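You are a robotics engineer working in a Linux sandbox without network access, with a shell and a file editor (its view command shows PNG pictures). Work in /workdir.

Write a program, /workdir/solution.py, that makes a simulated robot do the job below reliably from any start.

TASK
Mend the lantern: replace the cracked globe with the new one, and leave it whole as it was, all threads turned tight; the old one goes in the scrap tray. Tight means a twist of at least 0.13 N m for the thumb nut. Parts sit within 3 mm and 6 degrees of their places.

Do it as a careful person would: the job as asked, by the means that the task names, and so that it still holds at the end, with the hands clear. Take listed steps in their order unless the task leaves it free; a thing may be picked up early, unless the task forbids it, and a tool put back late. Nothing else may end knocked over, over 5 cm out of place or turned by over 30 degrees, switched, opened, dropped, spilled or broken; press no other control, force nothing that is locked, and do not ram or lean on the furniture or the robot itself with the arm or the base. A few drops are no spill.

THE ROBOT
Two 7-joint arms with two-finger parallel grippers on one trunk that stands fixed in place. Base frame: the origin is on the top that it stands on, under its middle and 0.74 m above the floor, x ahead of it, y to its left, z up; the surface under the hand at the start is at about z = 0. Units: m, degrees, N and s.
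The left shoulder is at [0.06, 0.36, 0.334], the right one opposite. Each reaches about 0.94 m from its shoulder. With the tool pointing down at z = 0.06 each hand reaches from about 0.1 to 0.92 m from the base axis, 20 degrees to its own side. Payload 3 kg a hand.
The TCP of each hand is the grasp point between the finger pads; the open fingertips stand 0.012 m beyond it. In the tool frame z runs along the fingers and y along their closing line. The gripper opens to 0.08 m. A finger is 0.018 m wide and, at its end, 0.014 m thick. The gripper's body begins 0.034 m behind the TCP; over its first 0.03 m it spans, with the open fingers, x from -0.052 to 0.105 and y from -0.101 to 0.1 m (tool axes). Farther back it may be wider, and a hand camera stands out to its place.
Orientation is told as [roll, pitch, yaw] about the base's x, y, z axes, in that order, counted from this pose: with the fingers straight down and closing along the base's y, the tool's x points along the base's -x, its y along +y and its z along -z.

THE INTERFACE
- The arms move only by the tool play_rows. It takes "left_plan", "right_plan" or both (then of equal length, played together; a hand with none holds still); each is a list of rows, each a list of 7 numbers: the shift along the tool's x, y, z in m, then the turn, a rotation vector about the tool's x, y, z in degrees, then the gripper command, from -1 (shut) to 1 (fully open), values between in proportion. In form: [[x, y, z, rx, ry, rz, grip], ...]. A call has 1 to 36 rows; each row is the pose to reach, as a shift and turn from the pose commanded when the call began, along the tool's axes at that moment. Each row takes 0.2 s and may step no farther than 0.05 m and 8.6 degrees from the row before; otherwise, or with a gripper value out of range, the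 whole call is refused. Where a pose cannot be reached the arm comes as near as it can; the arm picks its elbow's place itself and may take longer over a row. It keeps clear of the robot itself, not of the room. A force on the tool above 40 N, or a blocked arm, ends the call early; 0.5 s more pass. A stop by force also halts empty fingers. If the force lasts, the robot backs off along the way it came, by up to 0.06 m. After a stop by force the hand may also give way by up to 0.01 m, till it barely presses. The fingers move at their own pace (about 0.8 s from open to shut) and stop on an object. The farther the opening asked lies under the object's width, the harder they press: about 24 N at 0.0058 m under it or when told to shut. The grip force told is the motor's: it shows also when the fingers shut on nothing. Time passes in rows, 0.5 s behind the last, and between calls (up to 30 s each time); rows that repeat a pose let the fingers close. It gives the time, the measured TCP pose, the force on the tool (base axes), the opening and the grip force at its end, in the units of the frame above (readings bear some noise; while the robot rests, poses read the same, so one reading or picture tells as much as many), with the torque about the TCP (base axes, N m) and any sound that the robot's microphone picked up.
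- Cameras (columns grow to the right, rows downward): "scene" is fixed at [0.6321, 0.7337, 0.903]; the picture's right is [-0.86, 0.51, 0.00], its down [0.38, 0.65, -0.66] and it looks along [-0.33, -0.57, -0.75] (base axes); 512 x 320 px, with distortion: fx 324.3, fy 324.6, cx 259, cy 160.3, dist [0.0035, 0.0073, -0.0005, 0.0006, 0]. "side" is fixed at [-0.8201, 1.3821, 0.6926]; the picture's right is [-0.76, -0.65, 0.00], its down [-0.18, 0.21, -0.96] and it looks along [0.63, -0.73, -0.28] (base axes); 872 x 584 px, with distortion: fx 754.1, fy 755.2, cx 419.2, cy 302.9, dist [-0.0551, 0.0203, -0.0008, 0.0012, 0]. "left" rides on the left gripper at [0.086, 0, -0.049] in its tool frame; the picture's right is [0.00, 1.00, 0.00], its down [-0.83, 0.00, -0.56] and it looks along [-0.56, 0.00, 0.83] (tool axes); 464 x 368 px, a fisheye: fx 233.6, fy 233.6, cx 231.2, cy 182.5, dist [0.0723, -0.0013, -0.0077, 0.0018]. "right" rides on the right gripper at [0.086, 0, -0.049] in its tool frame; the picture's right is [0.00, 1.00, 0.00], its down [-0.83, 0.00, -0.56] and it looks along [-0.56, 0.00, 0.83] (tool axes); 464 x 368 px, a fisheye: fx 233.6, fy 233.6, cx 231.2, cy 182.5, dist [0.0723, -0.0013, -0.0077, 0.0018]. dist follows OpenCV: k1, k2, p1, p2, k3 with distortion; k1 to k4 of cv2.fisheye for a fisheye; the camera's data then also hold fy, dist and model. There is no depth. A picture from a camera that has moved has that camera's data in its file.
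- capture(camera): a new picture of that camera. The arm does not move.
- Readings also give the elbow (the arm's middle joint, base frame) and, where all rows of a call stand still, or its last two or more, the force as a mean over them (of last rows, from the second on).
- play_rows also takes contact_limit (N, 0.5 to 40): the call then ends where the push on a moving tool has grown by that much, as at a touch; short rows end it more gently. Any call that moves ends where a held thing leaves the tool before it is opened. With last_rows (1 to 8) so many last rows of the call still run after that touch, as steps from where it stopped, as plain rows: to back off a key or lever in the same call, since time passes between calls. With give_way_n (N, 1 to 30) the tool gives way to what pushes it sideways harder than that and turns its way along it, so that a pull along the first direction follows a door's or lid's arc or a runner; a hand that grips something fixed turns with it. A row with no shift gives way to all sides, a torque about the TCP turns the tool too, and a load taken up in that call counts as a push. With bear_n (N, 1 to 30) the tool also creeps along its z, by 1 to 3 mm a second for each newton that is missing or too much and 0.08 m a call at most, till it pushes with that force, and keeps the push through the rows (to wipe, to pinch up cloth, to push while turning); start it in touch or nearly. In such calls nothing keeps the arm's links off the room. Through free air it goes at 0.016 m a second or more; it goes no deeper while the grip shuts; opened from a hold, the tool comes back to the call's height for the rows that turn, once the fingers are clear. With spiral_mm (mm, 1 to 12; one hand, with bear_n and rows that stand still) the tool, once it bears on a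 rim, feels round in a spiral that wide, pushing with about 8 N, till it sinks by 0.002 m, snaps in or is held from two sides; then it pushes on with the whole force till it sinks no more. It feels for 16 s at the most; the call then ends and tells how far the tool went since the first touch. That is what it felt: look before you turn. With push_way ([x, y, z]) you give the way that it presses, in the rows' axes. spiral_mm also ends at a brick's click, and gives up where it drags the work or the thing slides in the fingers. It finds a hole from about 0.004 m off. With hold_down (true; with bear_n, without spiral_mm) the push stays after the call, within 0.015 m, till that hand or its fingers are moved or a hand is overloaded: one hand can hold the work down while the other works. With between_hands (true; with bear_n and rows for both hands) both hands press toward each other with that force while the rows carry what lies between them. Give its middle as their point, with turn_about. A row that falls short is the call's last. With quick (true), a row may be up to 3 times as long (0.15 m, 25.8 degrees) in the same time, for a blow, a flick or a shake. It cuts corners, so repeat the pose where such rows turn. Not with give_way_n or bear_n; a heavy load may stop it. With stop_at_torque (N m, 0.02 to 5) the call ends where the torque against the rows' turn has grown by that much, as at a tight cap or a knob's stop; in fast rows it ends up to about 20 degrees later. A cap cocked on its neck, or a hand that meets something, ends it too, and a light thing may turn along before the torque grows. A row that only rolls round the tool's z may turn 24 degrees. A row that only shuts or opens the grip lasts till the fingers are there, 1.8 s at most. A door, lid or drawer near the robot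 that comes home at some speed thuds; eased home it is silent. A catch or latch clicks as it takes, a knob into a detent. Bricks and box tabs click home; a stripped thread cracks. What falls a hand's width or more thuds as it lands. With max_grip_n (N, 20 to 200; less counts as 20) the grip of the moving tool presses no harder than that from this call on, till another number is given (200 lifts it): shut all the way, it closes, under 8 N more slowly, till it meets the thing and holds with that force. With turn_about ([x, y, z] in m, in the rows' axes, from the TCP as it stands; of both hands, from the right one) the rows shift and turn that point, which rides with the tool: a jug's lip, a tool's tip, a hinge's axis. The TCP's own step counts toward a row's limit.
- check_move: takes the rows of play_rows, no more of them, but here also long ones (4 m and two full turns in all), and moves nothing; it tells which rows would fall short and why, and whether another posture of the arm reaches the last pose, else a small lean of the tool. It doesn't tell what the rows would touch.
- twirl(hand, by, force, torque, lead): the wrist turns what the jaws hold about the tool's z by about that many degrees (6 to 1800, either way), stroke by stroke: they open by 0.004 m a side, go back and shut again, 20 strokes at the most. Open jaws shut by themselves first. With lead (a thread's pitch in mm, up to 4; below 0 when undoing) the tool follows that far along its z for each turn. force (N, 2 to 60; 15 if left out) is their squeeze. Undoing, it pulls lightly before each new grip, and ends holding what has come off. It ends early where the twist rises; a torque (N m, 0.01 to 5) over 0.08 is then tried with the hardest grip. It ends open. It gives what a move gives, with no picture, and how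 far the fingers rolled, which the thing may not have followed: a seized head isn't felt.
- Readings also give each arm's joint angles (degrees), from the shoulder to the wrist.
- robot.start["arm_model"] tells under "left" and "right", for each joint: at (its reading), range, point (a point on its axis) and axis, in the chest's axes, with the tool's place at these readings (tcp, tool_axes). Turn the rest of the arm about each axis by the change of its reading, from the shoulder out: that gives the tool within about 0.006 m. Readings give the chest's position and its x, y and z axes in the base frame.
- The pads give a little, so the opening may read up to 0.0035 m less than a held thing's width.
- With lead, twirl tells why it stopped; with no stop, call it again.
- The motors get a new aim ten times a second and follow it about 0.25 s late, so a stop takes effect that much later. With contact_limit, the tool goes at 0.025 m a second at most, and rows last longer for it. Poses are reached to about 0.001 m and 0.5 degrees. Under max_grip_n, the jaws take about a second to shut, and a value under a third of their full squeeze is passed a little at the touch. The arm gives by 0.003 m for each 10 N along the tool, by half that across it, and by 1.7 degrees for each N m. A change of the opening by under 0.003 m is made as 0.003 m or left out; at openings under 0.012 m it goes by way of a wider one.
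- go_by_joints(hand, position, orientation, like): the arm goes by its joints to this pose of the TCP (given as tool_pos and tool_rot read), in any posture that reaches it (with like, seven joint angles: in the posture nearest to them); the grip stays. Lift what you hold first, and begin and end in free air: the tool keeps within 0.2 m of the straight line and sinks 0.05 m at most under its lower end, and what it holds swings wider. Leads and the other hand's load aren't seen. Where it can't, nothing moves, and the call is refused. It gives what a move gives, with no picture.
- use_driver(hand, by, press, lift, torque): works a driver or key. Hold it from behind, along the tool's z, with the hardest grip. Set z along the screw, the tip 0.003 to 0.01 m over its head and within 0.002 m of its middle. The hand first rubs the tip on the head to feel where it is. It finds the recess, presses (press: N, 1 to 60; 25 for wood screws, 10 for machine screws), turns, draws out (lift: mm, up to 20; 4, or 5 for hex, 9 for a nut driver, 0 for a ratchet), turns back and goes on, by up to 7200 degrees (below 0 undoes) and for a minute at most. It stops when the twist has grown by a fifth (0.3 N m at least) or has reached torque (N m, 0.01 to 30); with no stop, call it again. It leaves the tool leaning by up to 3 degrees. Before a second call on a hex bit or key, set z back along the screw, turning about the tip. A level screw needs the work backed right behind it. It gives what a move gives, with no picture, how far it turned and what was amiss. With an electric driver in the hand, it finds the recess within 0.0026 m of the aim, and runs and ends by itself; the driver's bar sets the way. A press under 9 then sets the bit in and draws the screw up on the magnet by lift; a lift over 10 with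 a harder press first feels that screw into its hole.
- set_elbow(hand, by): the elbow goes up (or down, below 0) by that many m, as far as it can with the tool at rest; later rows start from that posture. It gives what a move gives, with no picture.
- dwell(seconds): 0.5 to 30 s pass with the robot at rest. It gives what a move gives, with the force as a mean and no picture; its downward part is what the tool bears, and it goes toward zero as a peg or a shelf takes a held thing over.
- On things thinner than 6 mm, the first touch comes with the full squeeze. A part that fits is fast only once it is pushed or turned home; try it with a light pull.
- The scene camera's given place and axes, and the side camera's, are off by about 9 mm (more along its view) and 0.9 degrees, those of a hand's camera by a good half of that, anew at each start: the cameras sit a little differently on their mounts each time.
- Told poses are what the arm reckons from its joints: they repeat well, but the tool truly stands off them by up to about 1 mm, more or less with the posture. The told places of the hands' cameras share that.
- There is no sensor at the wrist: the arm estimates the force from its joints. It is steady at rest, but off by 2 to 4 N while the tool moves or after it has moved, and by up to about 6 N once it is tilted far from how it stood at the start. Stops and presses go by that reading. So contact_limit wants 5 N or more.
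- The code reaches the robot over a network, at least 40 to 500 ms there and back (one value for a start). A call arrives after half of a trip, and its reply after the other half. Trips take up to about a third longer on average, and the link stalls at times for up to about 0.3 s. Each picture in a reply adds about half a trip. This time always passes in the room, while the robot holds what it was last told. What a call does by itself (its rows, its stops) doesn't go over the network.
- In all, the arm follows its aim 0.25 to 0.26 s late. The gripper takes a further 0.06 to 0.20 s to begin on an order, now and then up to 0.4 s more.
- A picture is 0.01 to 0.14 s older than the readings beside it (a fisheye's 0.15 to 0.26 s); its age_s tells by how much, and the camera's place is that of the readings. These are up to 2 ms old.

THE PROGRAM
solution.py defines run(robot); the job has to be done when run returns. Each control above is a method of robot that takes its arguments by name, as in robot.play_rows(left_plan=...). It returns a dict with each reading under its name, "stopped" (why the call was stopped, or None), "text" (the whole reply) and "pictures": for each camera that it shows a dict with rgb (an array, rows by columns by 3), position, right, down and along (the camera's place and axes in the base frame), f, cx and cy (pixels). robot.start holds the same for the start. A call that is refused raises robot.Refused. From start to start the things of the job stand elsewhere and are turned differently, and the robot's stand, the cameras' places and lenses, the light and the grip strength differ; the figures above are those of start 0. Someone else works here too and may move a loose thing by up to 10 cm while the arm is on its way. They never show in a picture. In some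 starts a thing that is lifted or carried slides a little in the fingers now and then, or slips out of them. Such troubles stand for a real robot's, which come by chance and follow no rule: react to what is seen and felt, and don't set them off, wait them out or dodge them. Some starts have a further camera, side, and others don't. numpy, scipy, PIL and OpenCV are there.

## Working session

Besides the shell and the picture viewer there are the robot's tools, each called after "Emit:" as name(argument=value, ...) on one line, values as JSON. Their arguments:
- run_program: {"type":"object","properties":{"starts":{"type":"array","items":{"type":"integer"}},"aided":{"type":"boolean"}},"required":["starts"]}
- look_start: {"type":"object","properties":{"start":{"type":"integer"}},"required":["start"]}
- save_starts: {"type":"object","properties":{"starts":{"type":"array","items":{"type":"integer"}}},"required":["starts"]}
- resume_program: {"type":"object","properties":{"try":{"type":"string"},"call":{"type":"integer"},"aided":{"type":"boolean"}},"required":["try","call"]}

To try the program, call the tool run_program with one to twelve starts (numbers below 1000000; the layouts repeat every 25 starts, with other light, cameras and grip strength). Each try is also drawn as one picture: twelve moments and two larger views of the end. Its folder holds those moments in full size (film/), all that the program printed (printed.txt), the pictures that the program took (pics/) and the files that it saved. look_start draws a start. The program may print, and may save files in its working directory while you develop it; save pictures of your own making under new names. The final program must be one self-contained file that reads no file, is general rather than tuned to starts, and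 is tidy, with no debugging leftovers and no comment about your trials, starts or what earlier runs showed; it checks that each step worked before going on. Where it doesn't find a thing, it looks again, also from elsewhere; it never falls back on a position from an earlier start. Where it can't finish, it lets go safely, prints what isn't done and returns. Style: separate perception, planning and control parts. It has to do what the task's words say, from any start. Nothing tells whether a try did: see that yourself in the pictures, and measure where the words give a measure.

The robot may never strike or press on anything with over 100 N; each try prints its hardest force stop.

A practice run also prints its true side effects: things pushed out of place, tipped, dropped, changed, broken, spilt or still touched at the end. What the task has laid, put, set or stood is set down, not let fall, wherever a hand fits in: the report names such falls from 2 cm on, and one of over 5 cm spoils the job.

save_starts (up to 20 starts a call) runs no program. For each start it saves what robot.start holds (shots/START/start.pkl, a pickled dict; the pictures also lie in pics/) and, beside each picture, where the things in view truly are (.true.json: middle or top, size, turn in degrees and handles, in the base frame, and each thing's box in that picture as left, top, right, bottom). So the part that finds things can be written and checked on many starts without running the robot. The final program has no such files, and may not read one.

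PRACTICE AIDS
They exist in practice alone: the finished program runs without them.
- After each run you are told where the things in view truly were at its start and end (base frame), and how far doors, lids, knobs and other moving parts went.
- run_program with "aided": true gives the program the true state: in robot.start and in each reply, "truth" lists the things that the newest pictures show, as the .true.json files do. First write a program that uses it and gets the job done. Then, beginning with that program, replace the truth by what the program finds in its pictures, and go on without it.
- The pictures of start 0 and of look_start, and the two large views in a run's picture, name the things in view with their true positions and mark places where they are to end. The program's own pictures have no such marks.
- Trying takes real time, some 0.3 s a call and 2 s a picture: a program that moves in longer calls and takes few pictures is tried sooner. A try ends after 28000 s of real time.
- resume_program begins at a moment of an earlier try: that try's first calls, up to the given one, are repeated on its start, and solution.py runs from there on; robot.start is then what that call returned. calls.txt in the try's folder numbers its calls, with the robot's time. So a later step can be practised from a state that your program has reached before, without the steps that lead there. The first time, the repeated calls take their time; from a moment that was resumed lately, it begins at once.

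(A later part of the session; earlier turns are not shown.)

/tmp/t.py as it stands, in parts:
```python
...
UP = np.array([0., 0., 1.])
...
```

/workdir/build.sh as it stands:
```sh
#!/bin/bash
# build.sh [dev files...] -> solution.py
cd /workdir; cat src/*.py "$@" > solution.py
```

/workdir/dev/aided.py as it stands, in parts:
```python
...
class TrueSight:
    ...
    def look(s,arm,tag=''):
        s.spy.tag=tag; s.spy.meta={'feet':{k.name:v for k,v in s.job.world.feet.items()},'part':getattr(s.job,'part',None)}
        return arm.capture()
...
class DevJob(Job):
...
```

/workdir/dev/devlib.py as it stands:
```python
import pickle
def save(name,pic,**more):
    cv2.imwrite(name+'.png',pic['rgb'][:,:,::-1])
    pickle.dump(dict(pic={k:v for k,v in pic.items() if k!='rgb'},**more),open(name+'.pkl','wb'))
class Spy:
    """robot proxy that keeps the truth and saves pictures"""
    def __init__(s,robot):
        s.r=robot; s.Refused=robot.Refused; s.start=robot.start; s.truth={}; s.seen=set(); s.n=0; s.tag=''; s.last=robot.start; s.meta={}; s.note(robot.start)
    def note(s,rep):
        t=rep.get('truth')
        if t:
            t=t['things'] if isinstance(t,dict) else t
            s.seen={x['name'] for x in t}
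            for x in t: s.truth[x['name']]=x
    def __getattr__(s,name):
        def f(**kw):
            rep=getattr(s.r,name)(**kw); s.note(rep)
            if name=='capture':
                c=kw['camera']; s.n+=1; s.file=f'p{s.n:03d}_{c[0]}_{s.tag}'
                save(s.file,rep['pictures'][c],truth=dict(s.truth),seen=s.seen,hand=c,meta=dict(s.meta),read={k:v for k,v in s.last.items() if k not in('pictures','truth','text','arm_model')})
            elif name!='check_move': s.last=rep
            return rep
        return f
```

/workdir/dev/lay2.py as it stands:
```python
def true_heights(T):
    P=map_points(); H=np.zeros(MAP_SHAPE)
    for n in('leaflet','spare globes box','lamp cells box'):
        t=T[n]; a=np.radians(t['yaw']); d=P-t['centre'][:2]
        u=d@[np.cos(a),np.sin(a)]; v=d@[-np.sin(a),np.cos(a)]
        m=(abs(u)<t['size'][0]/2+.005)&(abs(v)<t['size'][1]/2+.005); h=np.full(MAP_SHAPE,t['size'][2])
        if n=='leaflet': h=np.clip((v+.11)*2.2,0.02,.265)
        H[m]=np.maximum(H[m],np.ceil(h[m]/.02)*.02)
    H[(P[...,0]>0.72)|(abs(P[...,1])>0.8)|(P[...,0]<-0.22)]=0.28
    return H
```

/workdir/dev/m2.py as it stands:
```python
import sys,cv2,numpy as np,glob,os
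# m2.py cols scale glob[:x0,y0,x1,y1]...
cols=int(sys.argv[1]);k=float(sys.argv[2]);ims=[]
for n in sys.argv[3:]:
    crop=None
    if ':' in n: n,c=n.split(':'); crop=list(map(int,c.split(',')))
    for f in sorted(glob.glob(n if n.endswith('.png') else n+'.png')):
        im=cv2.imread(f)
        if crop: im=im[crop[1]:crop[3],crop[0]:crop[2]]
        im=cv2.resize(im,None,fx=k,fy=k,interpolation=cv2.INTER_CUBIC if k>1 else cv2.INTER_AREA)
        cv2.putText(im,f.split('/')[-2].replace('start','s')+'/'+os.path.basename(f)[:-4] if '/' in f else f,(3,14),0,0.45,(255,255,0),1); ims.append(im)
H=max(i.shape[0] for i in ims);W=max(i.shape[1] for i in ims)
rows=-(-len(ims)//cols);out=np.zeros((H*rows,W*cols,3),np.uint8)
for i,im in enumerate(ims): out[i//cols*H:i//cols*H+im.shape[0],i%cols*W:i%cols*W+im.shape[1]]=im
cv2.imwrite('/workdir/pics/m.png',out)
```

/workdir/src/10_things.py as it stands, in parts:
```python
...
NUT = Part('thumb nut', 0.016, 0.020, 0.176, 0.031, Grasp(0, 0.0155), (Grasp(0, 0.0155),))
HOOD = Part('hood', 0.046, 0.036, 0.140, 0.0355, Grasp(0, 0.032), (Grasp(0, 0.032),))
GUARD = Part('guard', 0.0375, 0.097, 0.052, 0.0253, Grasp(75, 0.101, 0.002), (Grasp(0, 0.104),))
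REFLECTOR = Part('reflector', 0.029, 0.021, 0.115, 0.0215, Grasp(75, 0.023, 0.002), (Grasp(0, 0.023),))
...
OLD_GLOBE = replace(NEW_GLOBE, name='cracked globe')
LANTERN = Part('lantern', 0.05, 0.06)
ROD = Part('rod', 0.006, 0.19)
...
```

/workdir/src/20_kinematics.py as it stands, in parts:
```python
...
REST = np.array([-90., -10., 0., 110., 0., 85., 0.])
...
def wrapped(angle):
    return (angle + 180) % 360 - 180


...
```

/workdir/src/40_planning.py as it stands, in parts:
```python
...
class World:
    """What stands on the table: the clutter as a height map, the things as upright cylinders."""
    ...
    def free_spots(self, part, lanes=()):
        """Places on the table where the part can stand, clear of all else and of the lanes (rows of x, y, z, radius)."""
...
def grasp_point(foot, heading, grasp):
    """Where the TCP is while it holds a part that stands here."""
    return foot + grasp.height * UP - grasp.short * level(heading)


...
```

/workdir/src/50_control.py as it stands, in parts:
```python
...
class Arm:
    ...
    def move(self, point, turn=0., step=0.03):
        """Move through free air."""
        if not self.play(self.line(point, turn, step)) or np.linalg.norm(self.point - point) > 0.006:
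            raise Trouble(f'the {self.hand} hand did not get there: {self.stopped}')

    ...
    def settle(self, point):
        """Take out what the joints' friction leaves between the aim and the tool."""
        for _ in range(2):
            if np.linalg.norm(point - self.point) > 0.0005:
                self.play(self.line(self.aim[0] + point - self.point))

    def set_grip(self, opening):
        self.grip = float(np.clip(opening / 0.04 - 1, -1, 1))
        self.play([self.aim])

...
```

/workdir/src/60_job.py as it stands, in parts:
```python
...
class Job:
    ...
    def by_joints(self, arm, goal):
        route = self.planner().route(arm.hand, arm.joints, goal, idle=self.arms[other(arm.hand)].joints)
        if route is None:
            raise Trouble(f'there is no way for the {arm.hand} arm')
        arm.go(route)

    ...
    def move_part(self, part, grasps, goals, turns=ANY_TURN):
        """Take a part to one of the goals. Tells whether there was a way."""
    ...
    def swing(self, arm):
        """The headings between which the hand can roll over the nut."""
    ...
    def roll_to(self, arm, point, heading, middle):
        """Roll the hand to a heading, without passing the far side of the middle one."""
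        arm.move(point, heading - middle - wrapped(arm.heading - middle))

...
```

Emit:
run_program(starts=[0,2,3], aided=true)

```text
start 0: the program ran to its end; ended at 961 s after 328 calls; force stops 0; side effects: none; picture: runs/023_start0/film.png
truly, at the start (base frame, m): lantern base middle [0.187, -0.039, 0.095], turned -124.0 degrees; new globe middle [0.224, 0.122, 0.035], turned -163.0 degrees; lantern reflector middle [0.189, -0.037, 0.126], turned -124.0 degrees; wire guard middle [0.189, -0.037, 0.101], turned -124.0 degrees; lantern hood middle [0.189, -0.037, 0.158], turned -124.0 degrees; thumb nut middle [0.189, -0.037, 0.186], turned -124.0 degrees; cracked globe middle [0.189, -0.037, 0.087], turned -124.0 degrees; lamp scrap top [0.339, -0.261, 0.004], turned -59.0 degrees; spare globes box middle [0.6, -0.15, 0.045], turned -89.0 degrees; lamp cells box middle [0.6, -0.39, 0.035], turned -92.0 degrees
truly, at the end (base frame, m): lantern base middle [0.189, -0.038, 0.095], turned -120.0 degrees; new globe middle [0.19, -0.036, 0.087], turned -163.0 degrees; lantern reflector middle [0.191, -0.036, 0.125], turned -136.0 degrees; wire guard middle [0.19, -0.036, 0.1], turned -123.0 degrees; lantern hood middle [0.191, -0.036, 0.158], turned -124.0 degrees; thumb nut middle [0.19, -0.036, 0.186], turned -134.0 degrees; cracked globe middle [0.339, -0.261, 0.039], turned -135.0 degrees; lamp scrap top [0.339, -0.261, 0.004], turned -59.0 degrees; scrap tray middle [0.339, -0.261, 0.018], turned -59.0 degrees
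999773124 120.00000000022688
   yaw off base -120.0 nut -84.0 rel 36.0 z 0.198 t 291.1
take off the hood
   t 307.2 left tilt 0 hd 105.0 turn 0.0 goal [ 0.36 -0.06  0.  ] merit 6.0 [-36.  43. 109. 146. -47.  61.  32.]
take off the guard
   t 330.4 left tilt 75 hd 195.0 turn 0.0 goal [ 0.18 -0.21  0.  ] merit 3.2 [-29.  38.  74. 134.  30.  74.  50.]
take off the cracked globe
   t 358.8 right tilt 75 hd 172.5 turn -15.0 goal [ 0.27 -0.45  0.  ] merit 1.6 [-16.  16.  54. 135.  37.  94.  32.]
   drift [ 5. -0. -5. -0. -0.  0. -0.]
put on the new globe
   t 403.5 right tilt 75 hd 172.5 turn 0.0 goal [ 0.19 -0.04  0.05] merit 3.5 [  4.  39.  50. 109.  34.  87.  50.]
   put new globe 0 -0.6 
put on the reflector
   t 441.2 right tilt 75 hd 165.0 turn 0.0 goal [ 0.19 -0.04  0.12] merit 1.7 [-55.  14.  37. 130.  -7. 114.   4.]
   put reflector 0 0.4 
put the cracked globe in the tray
   t 477.7 right tilt 40 hd 165.0 turn 0.0 goal [ 0.34 -0.26  0.  ] merit 3.9 [-101.  -76.   76.  147.   37.  109.  -58.]
put on the guard
   t 506.2 left tilt 75 hd 187.5 turn 0.0 goal [ 0.19 -0.04  0.05] merit 2.8 [ 11.  50.  56. 101.  30.  79.  59.]
   put guard 0 0.2 
put on the hood
   t 550.3 left tilt 0 hd 60.0 turn 0.0 goal [ 0.19 -0.04  0.14] merit 5.6 [-29.  49.  92. 127. -54.  68. -29.]
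   put hood 0 0.7 stopped in row 4 (left hand): the force on the tool changed 
put on the thumb nut
   t 583.9 left tilt 0 hd 0.0 turn 0.0 goal [ 0.19 -0.04  0.18] merit 4.9 [ -50.   35.   96.  134.  -42.   58. -107.]
   put thumb nut 0 0.5 stopped in row 7 (left hand): the force on the tool changed 
   yaw on base -120.0 nut -83.0 rel 37.0 z 0.193 t 612.5
TROUBLE the thumb nut does not get tight time_s: 959.3
left_tool_pos: [0.189, -0.0362, 0.1914]
left_tool_rot: [-0.1, 0.1, -90.0]
left_contact_force: [0.4, -0.5, -1.0]
left_torque: [0.09, 0.01, -0.03]
left_opening: 0.0477
left_grip_force: 0.0
left_joint angles: [-38.1, 25.3, 106.7, 150.1, -36.2, 43.9, 8.1]
left_elbow: [0.198, 0.3679, 0.63]

{'lantern base': ([0.189, -0.038, 0.095], 0), 'new globe': ([0.19, -0.036, 0.087], 0), 'lantern reflector': ([0.191, -0.036, 0.125], 0), 'wire guard': ([0.19, -0.036, 0.1], 0), 'lantern hood': ([0.191, -0.036, 0.158], 0), 'thumb nut': ([0.19, -0.036, 0.186], 0), 'cracked globe': ([0.339, -0.261, 0.039], 0), 'lamp scrap': (None, None), 'spare globes box': ([0.6, -0.15, 0.045], 0), 'lamp cells box': ([0.6, -0.39, 0.035], 0), 'leaflet': ([0.454, 0.418, 0.133], 0), 'scrap tray': ([0.339, -0.261, 0.018], 0)}

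start 2: the program ran to its end; ended at 869 s after 319 calls; force stops 0; side effects: lamp hood is still touched; lamp nut is still touched; picture: runs/023_start2/film.png
truly, at the start (base frame, m): lantern base middle [0.339, -0.225, 0.095], turned -148.0 degrees; new globe middle [0.132, -0.17, 0.035], turned -170.0 degrees; lantern reflector middle [0.341, -0.223, 0.126], turned -148.0 degrees; wire guard middle [0.341, -0.223, 0.101], turned -148.0 degrees; lantern hood middle [0.341, -0.223, 0.158], turned -148.0 degrees; thumb nut middle [0.341, -0.223, 0.186], turned -148.0 degrees; cracked globe middle [0.341, -0.223, 0.087], turned -148.0 degrees; lamp scrap top [0.312, -0.461, 0.004], turned 47.0 degrees; leaflet middle [0.573, -0.068, 0.133], turned -87.0 degrees; scrap tray middle [0.312, -0.461, 0.018], turned 47.0 degrees; spare globes box middle [0.65, -0.4, 0.045], turned -89.0 degrees
truly, at the end (base frame, m): lantern base middle [0.34, -0.239, 0.099], turned 35.0 degrees; new globe middle [0.337, -0.24, 0.091], turned 58.0 degrees; lantern reflector middle [0.338, -0.244, 0.129], turned 20.0 degrees; wire guard middle [0.337, -0.241, 0.105], turned 35.0 degrees; lantern hood middle [0.339, -0.247, 0.162], turned 36.0 degrees; thumb nut middle [0.34, -0.25, 0.189], turned 81.0 degrees; cracked globe middle [0.312, -0.46, 0.039], turned -178.0 degrees; lamp scrap top [0.312, -0.461, 0.004], turned 47.0 degrees; leaflet middle [0.573, -0.068, 0.133], turned -87.0 degrees; scrap tray middle [0.312, -0.461, 0.018], turned 47.0 degrees; spare globes box middle [0.65, -0.4, 0.045], turned -89.0 degrees
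0 nut -105.0 rel 43.0 z 0.198 t 295.9
take off the hood
   t 311.5 left tilt 0 hd 195.0 turn 15.0 goal [ 0.39 -0.09  0.  ] merit 5.3 [ 48.  23.  18. 102.  -8.  56.  84.]
take off the guard
   t 337.9 right tilt 75 hd 135.0 turn 15.0 goal [ 0.15 -0.54  0.  ] merit 2.2 [-44.  10.  39. 137.  36. 100.  26.]
take off the cracked globe
   t 374.8 right tilt 75 hd 270.0 turn -30.0 goal [0.18 0.06 0.  ] merit 2.4 [-10.  27.  67. 130. -44. 120.  -6.]
put on the new globe
   t 406.8 right tilt 75 hd 225.0 turn 45.0 goal [ 0.34 -0.22  0.05] merit 3.1 [ 42.   7.  13. 137.  10. 111.   8.]
   put new globe 0 -0.2 
put on the reflector
   t 443.2 right tilt 75 hd 232.5 turn 15.0 goal [ 0.34 -0.22  0.12] merit 2.5 [ 43.  46.  30.  81.   7. 128.  28.]
   put reflector 0 -0.2 
put the cracked globe in the tray
   t 478.3 right tilt 40 hd 210.0 turn 0.0 goal [ 0.31 -0.46  0.  ] merit 1.0 [ -5.  32.  75. 120.  -4.  82.  47.]
put on the guard
   t 514.7 right tilt 75 hd 150.0 turn -15.0 goal [ 0.34 -0.22  0.05] merit 2.0 [-75.   5.  31. 140. -16. 110.  -6.]
   !! p040_r_held held off [ 2. -2. -3.] tilt 1 seen True
   put guard 0 1.3 stopped in row 4 (right hand): the force on the tool changed
put on the hood
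   t 553.2 left tilt 0 hd 210.0 turn -15.0 goal [ 0.34 -0.22  0.14] merit 4.6 [ 56.   8.  -3. 123.   0.  49.  83.]
   put hood 0 0.8 
put on the thumb nut
   t 597.1 left tilt 0 hd 135.0 turn 0.0 goal [ 0.34 -0.22  0.18] merit 5.2 [ 96. -16. -40. 147. -14.  46.  22.]
   put thumb nut 0 5.1 stopped in row 6 (left hand): the force on the tool changed 
   put thumb nut 1 -0.1 
   yaw on base -142.0 nut -104.0 rel 38.0 z 0.194 t 642.0
TROUBLE the left hand did not get there: None time_s: 867.8
left_tool_pos: [0.3414, -0.2188, 0.1932]
left_tool_rot: [-0.4, -0.3, -45.1]
left_contact_force: [-1.2, 5.0, 13.7]
left_torque: [-0.14, 0.12, 0.2]
left_opening: 0.0
left_grip_force: 28.4
left_joint angles: [45.2, 26.6, 20.7, 105.2, -11.6, 49.9, 26.2]
left_elbow: [0.1869, 0.19, 0.5821]
r
{'lantern base': ([0.34, -0.239, 0.099], 6), 'new globe': ([0.337, -0.24, 0.091], 6), 'lantern reflector': ([0.338, -0.244, 0.129], 6), 'wire guard': ([0.337, -0.241, 0.105], 6), 'lantern hood': ([0.339, -0.247, 0.162], 6), 'thumb nut': ([0.34, -0.25, 0.189], 6), 'cracked globe': ([0.312, -0.46, 0.039], 0), 'lamp scrap': (None, None), 'leaflet': ([0.573, -0.068, 0.133], 0), 'scrap tray': ([0.312, -0.461, 0.018], 0), 'spare globes box': ([0.65, -0.4, 0.045], 0), 'lamp cells box': ([0.65, -0.64, 0.035], 0)}

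start 3: the program ran to its end; ended at 853 s after 338 calls; force stops 0; side effects: none; picture: runs/023_start3/film.png
truly, at the start (base frame, m): lantern base middle [0.191, 0.163, 0.095], turned -66.0 degrees; new globe middle [0.184, 0.037, 0.035], turned 86.0 degrees; wire guard middle [0.189, 0.166, 0.101], turned -66.0 degrees; lantern hood middle [0.189, 0.166, 0.158], turned -66.0 degrees; thumb nut middle [0.189, 0.166, 0.186], turned -66.0 degrees; cracked globe middle [0.189, 0.166, 0.087], turned -66.0 degrees; lamp scrap top [0.143, -0.161, 0.004], turned -71.0 degrees; leaflet middle [0.431, 0.377, 0.133], turned -78.0 degrees; spare globes box middle [0.55, -0.1, 0.045], turned -89.0 degrees
truly, at the end (base frame, m): lantern base middle [0.189, 0.169, 0.095], turned 73.0 degrees; new globe middle [0.188, 0.166, 0.087], turned -136.0 degrees; wire guard middle [0.189, 0.166, 0.1], turned 70.0 degrees; lantern hood middle [0.189, 0.166, 0.158], turned 72.0 degrees; thumb nut middle [0.188, 0.166, 0.186], turned -36.0 degrees; cracked globe middle [0.144, -0.161, 0.039], turned 24.0 degrees; lamp scrap top [0.143, -0.161, 0.004], turned -71.0 degrees
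take off the thumb nut
   t 51.1 right tilt 0 hd 285.0 turn 0.0 goal [0.39 0.06 0.  ] merit 4.1 [ -0.  22.  80. 125. -27.  54. -10.]
   yaw before base -66.0 nut -66.0 rel 0.0 z 0.186 t 81.8
   loosen 0.08
   loosen 0.01
   off after 2200.0 13 [0.1893 0.1661 0.2038] -164.9999999996868 15.000000000313193
   yaw off base -65.0 nut -30.0 rel 35.0 z 0.198 t 291.7
   !! p012_r_held held off [ 0. -0. -4.] tilt 0 seen True
take off the hood
   t 306.9 right tilt 0 hd 60.0 turn 0.0 goal [0.06 0.12 0.  ] merit 4.7 [  -2.   59.   93.  121.  -62.   77. -124.]
take off the guard
   t 332.6 right tilt 75 hd 157.5 turn 0.0 goal [ 0.3  -0.39  0.  ] merit 0.0 [ 92.  29. -45. 118.  80. 104.  35.]
take off the cracked globe
   t 370.0 right tilt 75 hd 157.5 turn 90.0 goal [ 0.3  -0.18  0.  ] merit -0.5 [106.  41. -65. 117.  89. 117.  34.]
put on the new globe
   t 400.4 right tilt 75 hd 150.0 turn 0.0 goal [0.19 0.17 0.05] merit 2.0 [ 28.   4.  12. 143.  65.  87.  31.]
   put new globe 0 -0.0 
put on the reflector
   t 433.7 right tilt 75 hd 255.0 turn -120.0 goal [0.19 0.17 0.12] merit 1.1 [ 99.  23. -45. 123. -14. 109. -26.]
   put reflector 0 -0.4 
put the cracked globe in the tray
   t 470.0 left tilt 0 hd 30.0 turn 0.0 goal [ 0.14 -0.16  0.  ] merit 5.7 [  1.  37.  73. 113. -40.  62. -57.]
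put on the guard
   t 514.7 right tilt 75 hd 142.5 turn 15.0 goal [0.19 0.17 0.05] merit 0.6 [-49.  12.  26. 131.  13. 111.  13.]
   put guard 0 0.0 
put on the hood
   t 560.5 right tilt 0 hd 60.0 turn 0.0 goal [0.19 0.17 0.14] merit 4.5 [   2.   66.  100.  133.  -66.   81. -105.]
   put hood 0 -0.3 
put on the thumb nut
   t 594.1 right tilt 0 hd 285.0 turn 0.0 goal [0.19 0.17 0.18] merit 4.2 [-12.  10.  65. 127. -12.  49. -44.]
   !! p050_r_held held off [ 0.  1. -3.] tilt 0 seen True
   put thumb nut 0 0.1 
   yaw on base -65.0 nut -120.0 rel 305.0 z 0.193 t 618.9
   tight 2430.0 14 0.18 the twist at the wrist rose to the torque asked for [0.189     0.1655    0.1930625]
   yaw tight base 73.0 nut -36.0 rel 251.0 z 0.186 t 838.5
```

```bash
cd /workdir && for s in 0 2; do head -8 runs/023_start$s/printed.txt | cut -c1-200; tail -42 runs/023_start$s/calls.txt | tr '\n' ';' ; echo; done; ls runs/023_start2 | tail -12
```

```text
take off the thumb nut
   t 50.1 left tilt 0 hd 30.0 turn -15.0 goal [0.42 0.03 0.  ] merit 4.5 [-37.  43. 111. 146. -46.  62. -44.]
   yaw before base -124.0 nut -124.0 rel 0.0 z 0.186 t 79.8
   loosen 0.18
   loosen 0.01
   off after 2200.0 13 [ 0.188  -0.037   0.2039] -59.999999999773124 120.00000000022688
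   yaw off base -120.0 nut -84.0 rel 36.0 z 0.198 t 291.1
take off the hood
287 663.1 s twirl;288 668.4 s play_rows;289 677.1 s twirl;290 682.4 s play_rows;291 691.2 s twirl;292 696.5 s play_rows;293 705.7 s twirl;294 711.0 s play_rows;295 719.9 s twirl;296 725.2 s play_rows;297 734.0 s twirl;298 739.3 s play_rows;299 747.8 s twirl;300 753.1 s play_rows;301 762.0 s twirl;302 767.3 s play_rows;303 775.8 s twirl;304 781.1 s play_rows;305 790.5 s twirl;306 795.8 s play_rows;307 805.2 s twirl;308 810.5 s play_rows;309 819.3 s twirl;310 824.6 s play_rows;311 833.5 s twirl;312 838.8 s play_rows;313 847.6 s twirl;314 852.9 s play_rows;315 870.6 s twirl;316 876.0 s play_rows;317 884.8 s twirl;318 890.1 s play_rows;319 910.1 s twirl;320 914.1 s play_rows;321 923.0 s twirl;322 928.4 s play_rows;323 938.1 s twirl;324 943.4 s play_rows;325 954.0 s twirl;326 959.3 s play_rows;327 959.8 s capture;328 960.5 s capture;
take off the thumb nut
   t 54.9 left tilt 0 hd 120.0 turn 0.0 goal [0.3 0.  0. ] merit 5.0 [ 50.  22.  16. 101.  -7.  57.   9.]
   yaw before base -148.0 nut -148.0 rel 0.0 z 0.186 t 79.7
   loosen 0.11
   loosen 0.02
   off after 2200.0 13 [ 0.3411 -0.2233  0.2034] 30.000000000001677 210.00000000000168
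   yaw off base -148.0 nut -105.0 rel 43.0 z 0.198 t 295.9
take off the hood
278 619.1 s play_rows;279 620.1 s play_rows;280 621.0 s play_rows;281 621.5 s capture;282 623.8 s play_rows;283 641.1 s play_rows;284 642.0 s play_rows;285 642.5 s capture;286 650.0 s twirl;287 655.3 s play_rows;288 664.4 s twirl;289 669.7 s play_rows;290 678.9 s twirl;291 684.2 s play_rows;292 693.3 s twirl;293 698.7 s play_rows;294 707.8 s twirl;295 713.1 s play_rows;296 722.6 s twirl;297 727.9 s play_rows;298 737.2 s twirl;299 742.5 s play_rows;300 751.3 s twirl;301 756.6 s play_rows;302 765.8 s twirl;303 771.1 s play_rows;304 779.9 s twirl;305 785.2 s play_rows;306 794.6 s twirl;307 800.0 s play_rows;308 809.1 s twirl;309 814.5 s play_rows;310 823.7 s twirl;311 829.2 s play_rows;312 860.9 s twirl;313 864.2 s play_rows;314 865.1 s play_rows;315 866.0 s play_rows;316 866.9 s play_rows;317 867.8 s play_rows;318 868.4 s capture;319 869.0 s capture;
p050_l_held.png
p051_l_meet.pkl
p051_l_meet.png
p052_l_on.pkl
p052_l_on.png
p053_l_trouble.pkl
p053_l_trouble.png
p054_r_trouble.pkl
p054_r_trouble.png
pics
printed.txt
solution.py
```

View /workdir/runs/023_start2/film.png

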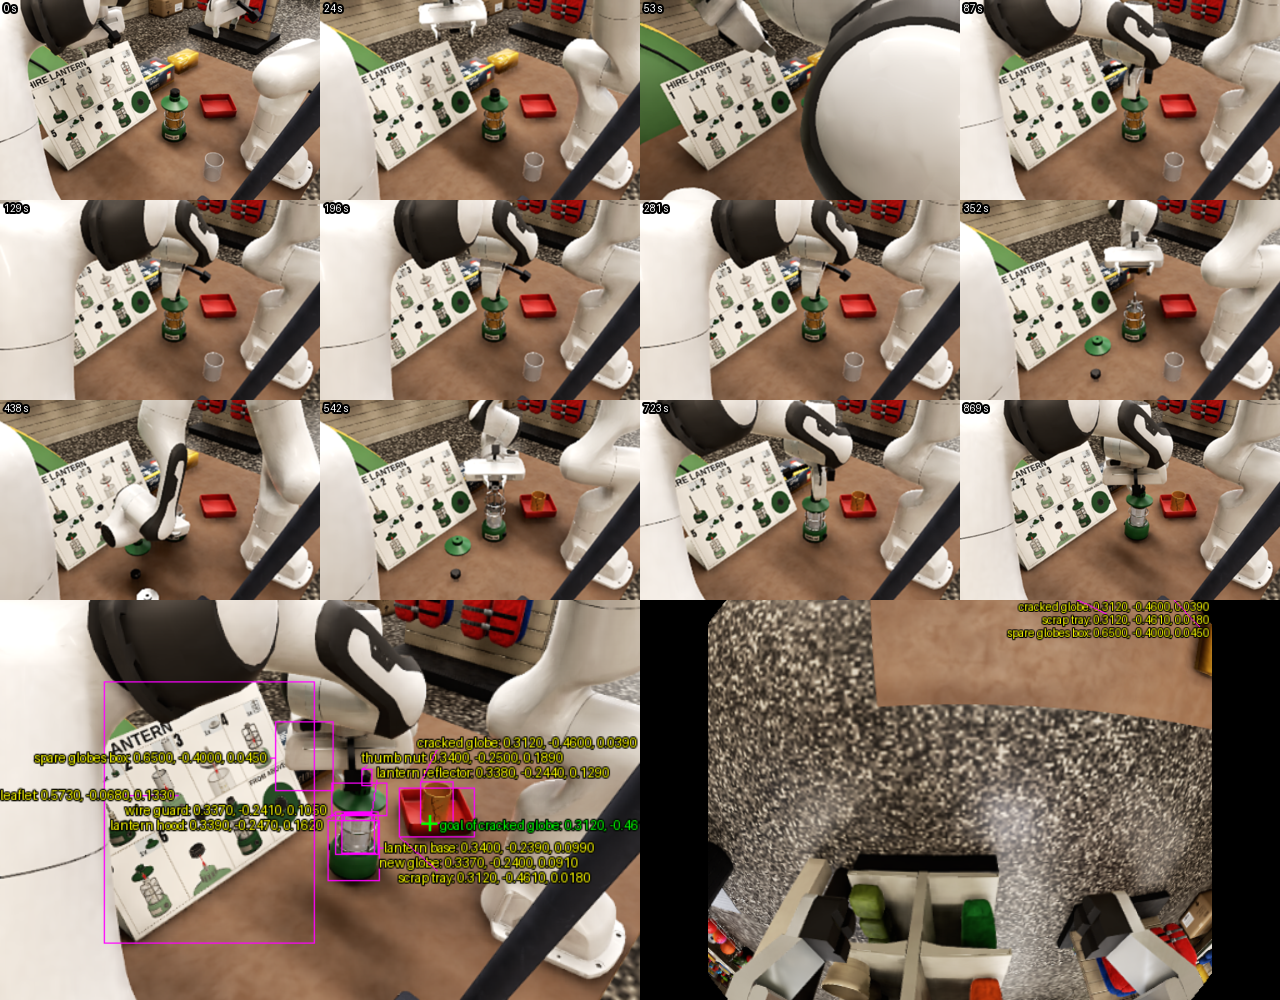

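```bash
cd /workdir && cat > dev/tw2.py <<'EOF'
def survey(self):
    for arm in self.arms.values(): arm.move(np.append(arm.point[:2],0.48))
    self.by_joints(self.arms['right'],REST); self.by_joints(self.arms['left'],REST)
    import json,glob
    spy=self.sight.spy
    if 'leaflet' not in spy.truth: spy.truth['leaflet']={'centre':[0.454,0.418,0.133],'yaw':-81,'size':[0.42,0.193,0.265]}
    heights,feet=self.sight.survey([])
    self.world=World(heights)
    self.world.feet=feet|{part:feet[LANTERN]+part.seat*UP for part in (ROD,OLD_GLOBE,REFLECTOR,GUARD,HOOD,NUT)}
def jrun(self):
    self.survey()
    self.move_part(NUT,[NUT.fit],self.world.free_spots(NUT))
def unscrew(self,arm):
    point=grasp_point(self.world.feet[NUT],0.,NUT.fit); T=self.sight.spy.truth
    first,last=self.swing(arm); mid=(first+last)/2
    arm.set_grip(.047)
    b0,n0=T['lantern base']['yaw'],T['thumb nut']['yaw']
    for press,turn in ((0,-20),(2,-20),(3,-20),(3,20),(3,20),(3,-10),(3,-10),(3,-10),(3,-10)):
        self.roll_to(arm,point,mid,mid); arm.settle(point); arm.set_grip(0); g=self.sight.spy.last[arm.hand+'_grip_force']
        arm.move(arm.aim[0]-press/1000*UP); z1=arm.point[2]
        arm.move(arm.aim[0],turn); t,f,z=arm.torque[2],arm.force,arm.point[2]
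        arm.set_grip(.047); z2=arm.point[2]
        self.sight.look(arm,'tw')
        b,n=T['lantern base']['yaw'],T['thumb nut']['yaw']
        print(f'press {press} turn {turn} grip {g} twist {t-arm.torque[2]:.2f} F {(f-arm.force).round(1)} z {z1:.4f} {z:.4f} {z2:.4f} base {wrapped(b-b0):.0f} rel {wrapped(n-b-n0+T0[0]) if T0 else wrapped(n-b):.0f}')
        b0=b
    raise SystemExit
T0=[]
Job.survey=survey; Job.run=jrun; Job.unscrew=unscrew
del DevJob.unscrew
_run=run
def run(robot):
    try: _run(robot)
    except SystemExit: pass
EOF
./build.sh dev/devlib.py dev/lay2.py dev/aided.py dev/tw2.py && python3 -c "import solution"
```

```text
(no output)
```

Emit:
run_program(starts=[2,3,4,5,6,9], aided=true)

```text
start 2: the program ran to its end; ended at 110 s after 83 calls; force stops 0; side effects: none; picture: runs/024_start2/film.png
truly, at the start (base frame, m): lantern base middle [0.339, -0.225, 0.095], turned -148.0 degrees; new globe middle [0.132, -0.17, 0.035], turned -170.0 degrees; lantern reflector middle [0.341, -0.223, 0.126], turned -148.0 degrees; wire guard middle [0.341, -0.223, 0.101], turned -148.0 degrees; lantern hood middle [0.341, -0.223, 0.158], turned -148.0 degrees; thumb nut middle [0.341, -0.223, 0.186], turned -148.0 degrees; cracked globe middle [0.341, -0.223, 0.087], turned -148.0 degrees; lamp scrap top [0.312, -0.461, 0.004], turned 47.0 degrees; leaflet middle [0.573, -0.068, 0.133], turned -87.0 degrees; scrap tray middle [0.312, -0.461, 0.018], turned 47.0 degrees; spare globes box middle [0.65, -0.4, 0.045], turned -89.0 degrees
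truly, at the end (base frame, m): lantern base middle [0.339, -0.224, 0.095], turned 161.0 degrees; new globe middle [0.132, -0.17, 0.035], turned -170.0 degrees; lantern reflector middle [0.342, -0.224, 0.126], turned 161.0 degrees; wire guard middle [0.342, -0.224, 0.101], turned 161.0 degrees; lantern hood middle [0.342, -0.224, 0.158], turned 161.0 degrees; thumb nut middle [0.342, -0.225, 0.186], turned 163.0 degrees; cracked globe middle [0.341, -0.224, 0.087], turned 161.0 degrees; lamp scrap top [0.312, -0.461, 0.004], turned 47.0 degrees; leaflet middle [0.573, -0.068, 0.133], turned -87.0 degrees; scrap tray middle [0.312, -0.461, 0.018], turned 47.0 degrees; spare globes box middle [0.65, -0.4, 0.045], turned -89.0 degrees
   t 18.2 left tilt 0 hd 90.0 turn 0.0 goal [ 0.33 -0.03  0.  ] merit 5.2 [ 32.  26.  37. 101. -18.  59. -14.]
press 0 turn -20 grip 37.5 twist 0.07 F [-0.6  0.4 -0.2] z 0.1912 0.1911 0.1911 base -18 rel 0
press 2 turn -20 grip 37.9 twist 0.14 F [ 0.7 -1.9  3.4] z 0.1917 0.1918 0.1917 base -18 rel 0
press 3 turn -20 grip 38.1 twist 0.18 F [-0.8  1.   4.1] z 0.1916 0.1914 0.1913 base -18 rel 0
press 3 turn 20 grip 38.3 twist -0.12 F [-0.7 -1.8  5. ] z 0.1916 0.1915 0.1914 base 5 rel 15
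press 3 turn 20 grip 37.1 twist 0.00 F [0.1 2.7 6.1] z 0.1919 0.1919 0.1918 base 0 rel 34
press 3 turn -10 grip 37.5 twist 0.04 F [0.1 2.8 6.6] z 0.1914 0.1914 0.1913 base 0 rel 24
press 3 turn -10 grip 38.0 twist 0.15 F [-0.3  1.7  5.9] z 0.1918 0.1917 0.1916 base 0 rel 16
press 3 turn -10 grip 38.4 twist 0.24 F [ 1.8 -1.3  5.6] z 0.1917 0.1916 0.1916 base -2 rel 12
press 3 turn -10 grip 38.3 twist 0.04 F [0.6 3.8 6.5] z 0.1915 0.1916 0.1914 base 0 rel 2

start 3: the program crashed; ended at 22 s after 11 calls; force stops 0; side effects: none; picture: runs/024_start3/film.png
truly, at the start (base frame, m): lantern base middle [0.191, 0.163, 0.095], turned -66.0 degrees; new globe middle [0.184, 0.037, 0.035], turned 86.0 degrees; wire guard middle [0.189, 0.166, 0.101], turned -66.0 degrees; lantern hood middle [0.189, 0.166, 0.158], turned -66.0 degrees; thumb nut middle [0.189, 0.166, 0.186], turned -66.0 degrees; cracked globe middle [0.189, 0.166, 0.087], turned -66.0 degrees; lamp scrap top [0.143, -0.161, 0.004], turned -71.0 degrees; leaflet middle [0.431, 0.377, 0.133], turned -78.0 degrees; spare globes box middle [0.55, -0.1, 0.045], turned -89.0 degrees
truly, at the end (base frame, m): lantern base middle [0.191, 0.163, 0.095], turned -66.0 degrees; new globe middle [0.184, 0.037, 0.035], turned 86.0 degrees; wire guard middle [0.189, 0.166, 0.101], turned -66.0 degrees; lantern hood middle [0.189, 0.166, 0.158], turned -66.0 degrees; thumb nut middle [0.189, 0.166, 0.186], turned -66.0 degrees; cracked globe middle [0.189, 0.166, 0.087], turned -66.0 degrees; lamp scrap top [0.143, -0.161, 0.004], turned -71.0 degrees; leaflet middle [0.431, 0.377, 0.133], turned -78.0 degrees; scrap tray middle [0.143, -0.161, 0.018], turned -71.0 degrees
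   t 14.2 right tilt 0 hd 330.0 turn 30.0 goal [0.3  0.06 0.  ] merit 5.2 [  0.  21.  79. 125. -26.  54. -55.]
Traceback (most recent call last):
  File "solution.py", line 1089, in run
    try: _run(robot)
         ~~~~^^^^^^^
  File "solution.py", line 1052, in run
    try: job.run()
         ~~~~~~~^^
  File "solution.py", line 1068, in jrun
    self.move_part(NUT,[NUT.fit],self.world.free_spots(NUT))
    ~~~~~~~~~~~~~~^^^^^^^^^^^^^^^^^^^^^^^^^^^^^^^^^^^^^^^^^^
  File "solution.py", line 835, in move_part
    self.transfer(part, plan, turns)
    ~~~~~~~~~~~~~^^^^^^^^^^^^^^^^^^^
  File "solution.py", line 1039, in transfer
    return super().transfer(part,plan,turns)
           ~~~~~~~~~~~~~~~~^^^^^^^^^^^^^^^^^
  File "solution.py", line 816, in transfer
    self.take(part, plan)
    ~~~~~~~~~^^^^^^^^^^^^
  File "solution.py", line 734, in take
    self.check_place(arm, part, 'look')
    ~~~~~~~~~~~~~~~~^^^^^^^^^^^^^^^^^^^
  File "solution.py", line 715, in check_place
    shift = self.sight.find(self.sight.look(arm, tag), {part: feet[part] for part in stack})
  File "solution.py", line 1026, in find
    t=s.spy.truth[NAMES[p.name]]; f=true_foot(s.spy,p)
      ~~~~~~~~~~~^^^^^^^^^^^^^^^
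KeyError: 'lantern reflector'

start 4: the program ran to its end; ended at 119 s after 85 calls; force stops 0; side effects: none; picture: runs/024_start4/film.png
truly, at the start (base frame, m): lantern base middle [0.154, -0.019, 0.095], turned -53.0 degrees; new globe middle [0.158, 0.135, 0.035], turned -162.0 degrees; lantern reflector middle [0.152, -0.017, 0.126], turned -53.0 degrees; wire guard middle [0.152, -0.017, 0.101], turned -53.0 degrees; lantern hood middle [0.152, -0.017, 0.158], turned -53.0 degrees; thumb nut middle [0.152, -0.017, 0.186], turned -53.0 degrees; cracked globe middle [0.152, -0.017, 0.087], turned -53.0 degrees; lamp scrap top [0.16, -0.189, 0.004], turned -113.0 degrees; spare globes box middle [0.6, -0.05, 0.045], turned -89.0 degrees; lamp cells box middle [0.6, -0.29, 0.035], turned -92.0 degrees; leaflet middle [0.475, 0.372, 0.133], turned -75.0 degrees
truly, at the end (base frame, m): lantern base middle [0.151, -0.02, 0.095], turned -105.0 degrees; new globe middle [0.158, 0.135, 0.035], turned -162.0 degrees; lantern reflector middle [0.152, -0.017, 0.126], turned -105.0 degrees; wire guard middle [0.152, -0.017, 0.101], turned -105.0 degrees; lantern hood middle [0.152, -0.017, 0.158], turned -105.0 degrees; thumb nut middle [0.152, -0.017, 0.186], turned -104.0 degrees; cracked globe middle [0.152, -0.017, 0.087], turned -105.0 degrees; lamp scrap top [0.16, -0.189, 0.004], turned -113.0 degrees; scrap tray middle [0.16, -0.189, 0.018], turned -113.0 degrees
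   t 17.5 left tilt 0 hd 30.0 turn 0.0 goal [0.3 0.  0. ] merit 5.4 [-30.  62. 111. 149. -58.  76. -30.]
press 0 turn -20 grip 39.9 twist 0.25 F [-0.5  0.1  0.4] z 0.1917 0.1916 0.1915 base -18 rel 0
press 2 turn -20 grip 40.2 twist 0.11 F [1.1 1.7 5.2] z 0.1913 0.1911 0.1911 base -19 rel -1
press 3 turn -20 grip 40.2 twist 0.37 F [0.6 1.2 8.3] z 0.1913 0.1912 0.1911 base -15 rel 0
press 3 turn 20 grip 40.2 twist -0.09 F [1.4 2.9 9.2] z 0.1914 0.1914 0.1914 base 0 rel 20
press 3 turn 20 grip 39.6 twist -0.03 F [0.9 3.1 8.9] z 0.1916 0.1916 0.1916 base 0 rel 39
press 3 turn -10 grip 39.8 twist 0.00 F [ 0.6 -3.4  7.2] z 0.1915 0.1915 0.1915 base 0 rel 29
press 3 turn -10 grip 40.2 twist 0.08 F [0.7 1.6 8.6] z 0.1913 0.1913 0.1912 base 0 rel 19
press 3 turn -10 grip 39.7 twist 0.22 F [-0.4  1.9  8.7] z 0.1910 0.1910 0.1910 base 0 rel 10
press 3 turn -10 grip 39.4 twist 0.22 F [-0.4  1.5  8.6] z 0.1911 0.1911 0.1910 base 0 rel 1

start 5: the program ran to its end; ended at 111 s after 75 calls; force stops 0; side effects: none; picture: runs/024_start5/film.png
truly, at the start (base frame, m): lantern base middle [0.286, 0.316, 0.095], turned -99.0 degrees; new globe middle [0.224, 0.132, 0.035], turned 171.0 degrees; lantern reflector middle [0.286, 0.319, 0.126], turned -99.0 degrees; wire guard middle [0.286, 0.319, 0.101], turned -99.0 degrees; lantern hood middle [0.286, 0.319, 0.158], turned -99.0 degrees; thumb nut middle [0.286, 0.319, 0.186], turned -99.0 degrees; cracked globe middle [0.286, 0.319, 0.087], turned -99.0 degrees; lamp scrap top [0.194, -0.158, 0.004], turned -65.0 degrees; leaflet middle [0.524, 0.435, 0.133], turned -77.0 degrees; spare globes box middle [0.65, 0.0, 0.045], turned -89.0 degrees
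truly, at the end (base frame, m): lantern base middle [0.289, 0.316, 0.095], turned -136.0 degrees; new globe middle [0.224, 0.132, 0.035], turned 171.0 degrees; lantern reflector middle [0.291, 0.318, 0.126], turned -136.0 degrees; wire guard middle [0.291, 0.318, 0.101], turned -136.0 degrees; lantern hood middle [0.291, 0.318, 0.158], turned -136.0 degrees; thumb nut middle [0.291, 0.318, 0.186], turned -136.0 degrees; cracked globe middle [0.291, 0.318, 0.087], turned -136.0 degrees; lamp scrap top [0.194, -0.158, 0.004], turned -65.0 degrees; leaflet middle [0.524, 0.435, 0.133], turned -77.0 degrees
   t 17.6 right tilt 0 hd 345.0 turn -15.0 goal [0.36 0.18 0.  ] merit 3.6 [ 35.  47.  53.  80. -37.  72. -75.]
press 0 turn -20 grip 33.6 twist 0.08 F [ 0.8 -0.8  0.1] z 0.1915 0.1916 0.1916 base -16 rel 0
press 2 turn -20 grip 34.0 twist 0.31 F [-0.6 -2.5  4.8] z 0.1918 0.1914 0.1913 base -18 rel 0
press 3 turn -20 grip 34.1 twist 0.22 F [1.9 1.3 5.1] z 0.1918 0.1910 0.1909 base -11 rel 0
press 3 turn 20 grip 34.3 twist -0.13 F [ 1.  -1.9  3.4] z 0.1916 0.1910 0.1909 base 8 rel 1
press 3 turn 20 grip 34.1 twist -0.19 F [-0.5 -1.   5.8] z 0.1914 0.1911 0.1910 base 12 rel 7
press 3 turn -10 grip 33.5 twist 0.27 F [2.  1.1 5.7] z 0.1921 0.1918 0.1918 base -2 rel 0
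press 3 turn -10 grip 34.4 twist 0.26 F [ 1.  -0.7  5.5] z 0.1914 0.1913 0.1912 base -8 rel 0
press 3 turn -10 grip 34.2 twist 0.14 F [0.9 2.5 5.3] z 0.1917 0.1910 0.1909 base -1 rel 0
press 3 turn -10 grip 33.7 twist 0.04 F [1.7 2.8 4.6] z 0.1913 0.1908 0.1906 base -1 rel 0

start 6: the program ran to its end; ended at 94 s after 82 calls; force stops 0; side effects: none; picture: runs/024_start6/film.png
truly, at the start (base frame, m): lantern base middle [0.259, 0.14, 0.095], turned -81.0 degrees; new globe middle [0.084, 0.205, 0.035], turned -97.0 degrees; lantern reflector middle [0.259, 0.142, 0.126], turned -81.0 degrees; wire guard middle [0.259, 0.142, 0.101], turned -81.0 degrees; lantern hood middle [0.259, 0.142, 0.158], turned -81.0 degrees; thumb nut middle [0.259, 0.142, 0.186], turned -81.0 degrees; cracked globe middle [0.259, 0.142, 0.087], turned -81.0 degrees; lamp scrap top [0.194, -0.16, 0.004], turned -72.0 degrees; leaflet middle [0.437, 0.549, 0.133], turned -80.0 degrees; spare globes box middle [0.6, 0.0, 0.045], turned -89.0 degrees
truly, at the end (base frame, m): lantern base middle [0.254, 0.146, 0.095], turned -131.0 degrees; new globe middle [0.084, 0.205, 0.035], turned -97.0 degrees; lantern reflector middle [0.255, 0.149, 0.126], turned -131.0 degrees; wire guard middle [0.256, 0.149, 0.101], turned -131.0 degrees; lantern hood middle [0.255, 0.149, 0.158], turned -131.0 degrees; thumb nut middle [0.255, 0.149, 0.186], turned -128.0 degrees; cracked globe middle [0.255, 0.149, 0.087], turned -131.0 degrees; lamp scrap top [0.194, -0.16, 0.004], turned -72.0 degrees; scrap tray middle [0.194, -0.16, 0.018], turned -72.0 degrees; spare globes box middle [0.6, 0.0, 0.045], turned -89.0 degrees
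   t 14.1 right tilt 0 hd 300.0 turn 45.0 goal [0.36 0.03 0.  ] merit 5.3 [-11.  41.  88. 123. -47.  65. -20.]
press 0 turn -20 grip 43.7 twist 0.10 F [ 1.  -0.7  0.5] z 0.1917 0.1917 0.1917 base -14 rel 0
press 2 turn -20 grip 43.3 twist 0.12 F [1.9 2.6 4.9] z 0.1916 0.1913 0.1912 base -19 rel 0
press 3 turn -20 grip 44.0 twist 0.28 F [0.3 1.5 7. ] z 0.1916 0.1907 0.1907 base -10 rel 0
press 3 turn 20 grip 43.4 twist -0.21 F [-0.1  1.5  3.9] z 0.1915 0.1908 0.1908 base 5 rel 4
press 3 turn 20 grip 44.2 twist -0.08 F [-0.9  1.3  6.5] z 0.1912 0.1913 0.1913 base 1 rel 23
press 3 turn -10 grip 43.7 twist 0.14 F [-3.  -1.3  6.4] z 0.1911 0.1911 0.1911 base -1 rel 14
press 3 turn -10 grip 44.2 twist 0.16 F [-1.6 -2.5  7.7] z 0.1914 0.1911 0.1911 base -1 rel 6
press 3 turn -10 grip 43.8 twist 0.06 F [-2.1 -0.1  6.9] z 0.1914 0.1908 0.1907 base -5 rel 6
press 3 turn -10 grip 43.8 twist 0.25 F [-0.3 -0.4  7.8] z 0.1915 0.1912 0.1912 base -6 rel 3

start 9: the program ran to its end; ended at 99 s after 86 calls; force stops 0; side effects: none; picture: runs/024_start9/film.png
truly, at the start (base frame, m): lantern base middle [0.075, 0.148, 0.095], turned -129.0 degrees; new globe middle [0.191, 0.014, 0.035], turned -141.0 degrees; lantern reflector middle [0.077, 0.15, 0.126], turned -129.0 degrees; wire guard middle [0.077, 0.15, 0.101], turned -129.0 degrees; lantern hood middle [0.077, 0.15, 0.158], turned -129.0 degrees; thumb nut middle [0.077, 0.15, 0.186], turned -129.0 degrees; cracked globe middle [0.077, 0.15, 0.087], turned -129.0 degrees; lamp scrap top [0.184, -0.205, 0.004], turned -70.0 degrees; spare globes box middle [0.55, -0.05, 0.045], turned -89.0 degrees; leaflet middle [0.401, 0.332, 0.133], turned -106.0 degrees
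truly, at the end (base frame, m): lantern base middle [0.076, 0.151, 0.095], turned 172.0 degrees; new globe middle [0.191, 0.014, 0.035], turned -141.0 degrees; lantern reflector middle [0.078, 0.15, 0.126], turned 173.0 degrees; wire guard middle [0.078, 0.15, 0.101], turned 173.0 degrees; lantern hood middle [0.078, 0.15, 0.158], turned 173.0 degrees; thumb nut middle [0.079, 0.15, 0.186], turned 177.0 degrees; cracked globe middle [0.078, 0.15, 0.087], turned 173.0 degrees; lamp scrap top [0.184, -0.205, 0.004], turned -70.0 degrees; leaflet middle [0.401, 0.332, 0.133], turned -106.0 degrees; scrap tray middle [0.184, -0.205, 0.018], turned -70.0 degrees
   t 16.4 right tilt 0 hd 345.0 turn 15.0 goal [ 0.3  -0.03  0.  ] merit 4.1 [  1.  40.  94. 129. -46.  64. -44.]
press 0 turn -20 grip 38.7 twist 0.09 F [ 1.5 -1.   0. ] z 0.1909 0.1908 0.1908 base -19 rel 0
press 2 turn -20 grip 39.0 twist 0.19 F [1.9 0.9 4.9] z 0.1913 0.1911 0.1911 base -20 rel 0
press 3 turn -20 grip 39.3 twist 0.30 F [0.3 1.1 8.6] z 0.1920 0.1913 0.1913 base -18 rel 0
press 3 turn 20 grip 39.2 twist -0.09 F [ 0.2 -2.3  8.3] z 0.1915 0.1916 0.1916 base 0 rel 19
press 3 turn 20 grip 39.2 twist 0.00 F [ 0.7 -4.3  8.3] z 0.1916 0.1917 0.1913 base 0 rel 39
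press 3 turn -10 grip 38.8 twist 0.01 F [ 0.3 -2.3  8.5] z 0.1913 0.1912 0.1912 base 0 rel 29
press 3 turn -10 grip 38.8 twist 0.14 F [0.3 2.1 7.7] z 0.1920 0.1919 0.1919 base 0 rel 19
press 3 turn -10 grip 39.3 twist 0.05 F [ 0.1 -2.3  8.4] z 0.1913 0.1908 0.1908 base -2 rel 15
press 3 turn -10 grip 39.0 twist 0.02 F [ 0.1 -1.6  5.9] z 0.1911 0.1911 0.1910 base 0 rel 5
```

```bash
cd /workdir && ls runs/023_start2/film runs/023_start2/pics | head -30; python3 - <<'EOF'
import cv2,glob
f=sorted(glob.glob('/workdir/runs/023_start2/film/*'))[0]
im=cv2.imread(f); print(im.shape)
EOF
python3 dev/m2.py 4 1 'runs/023_start2/p00[1-8]*'
```

```text
runs/023_start2/film:
00_0s.png
01_24s.png
02_53s.png
03_87s.png
04_129s.png
05_196s.png
06_281s.png
07_352s.png
08_438s.png
09_542s.png
10_723s.png
11_869s.png

runs/023_start2/pics:
000_left.json
000_left.png
000_right.json
000_right.png
000_scene.json
000_scene.png
000_side.json
000_side.png
010_right.json
010_right.png
014_right.json
014_right.png
017_right.json
017_right.png
025_right.json
(400, 640, 3)
```

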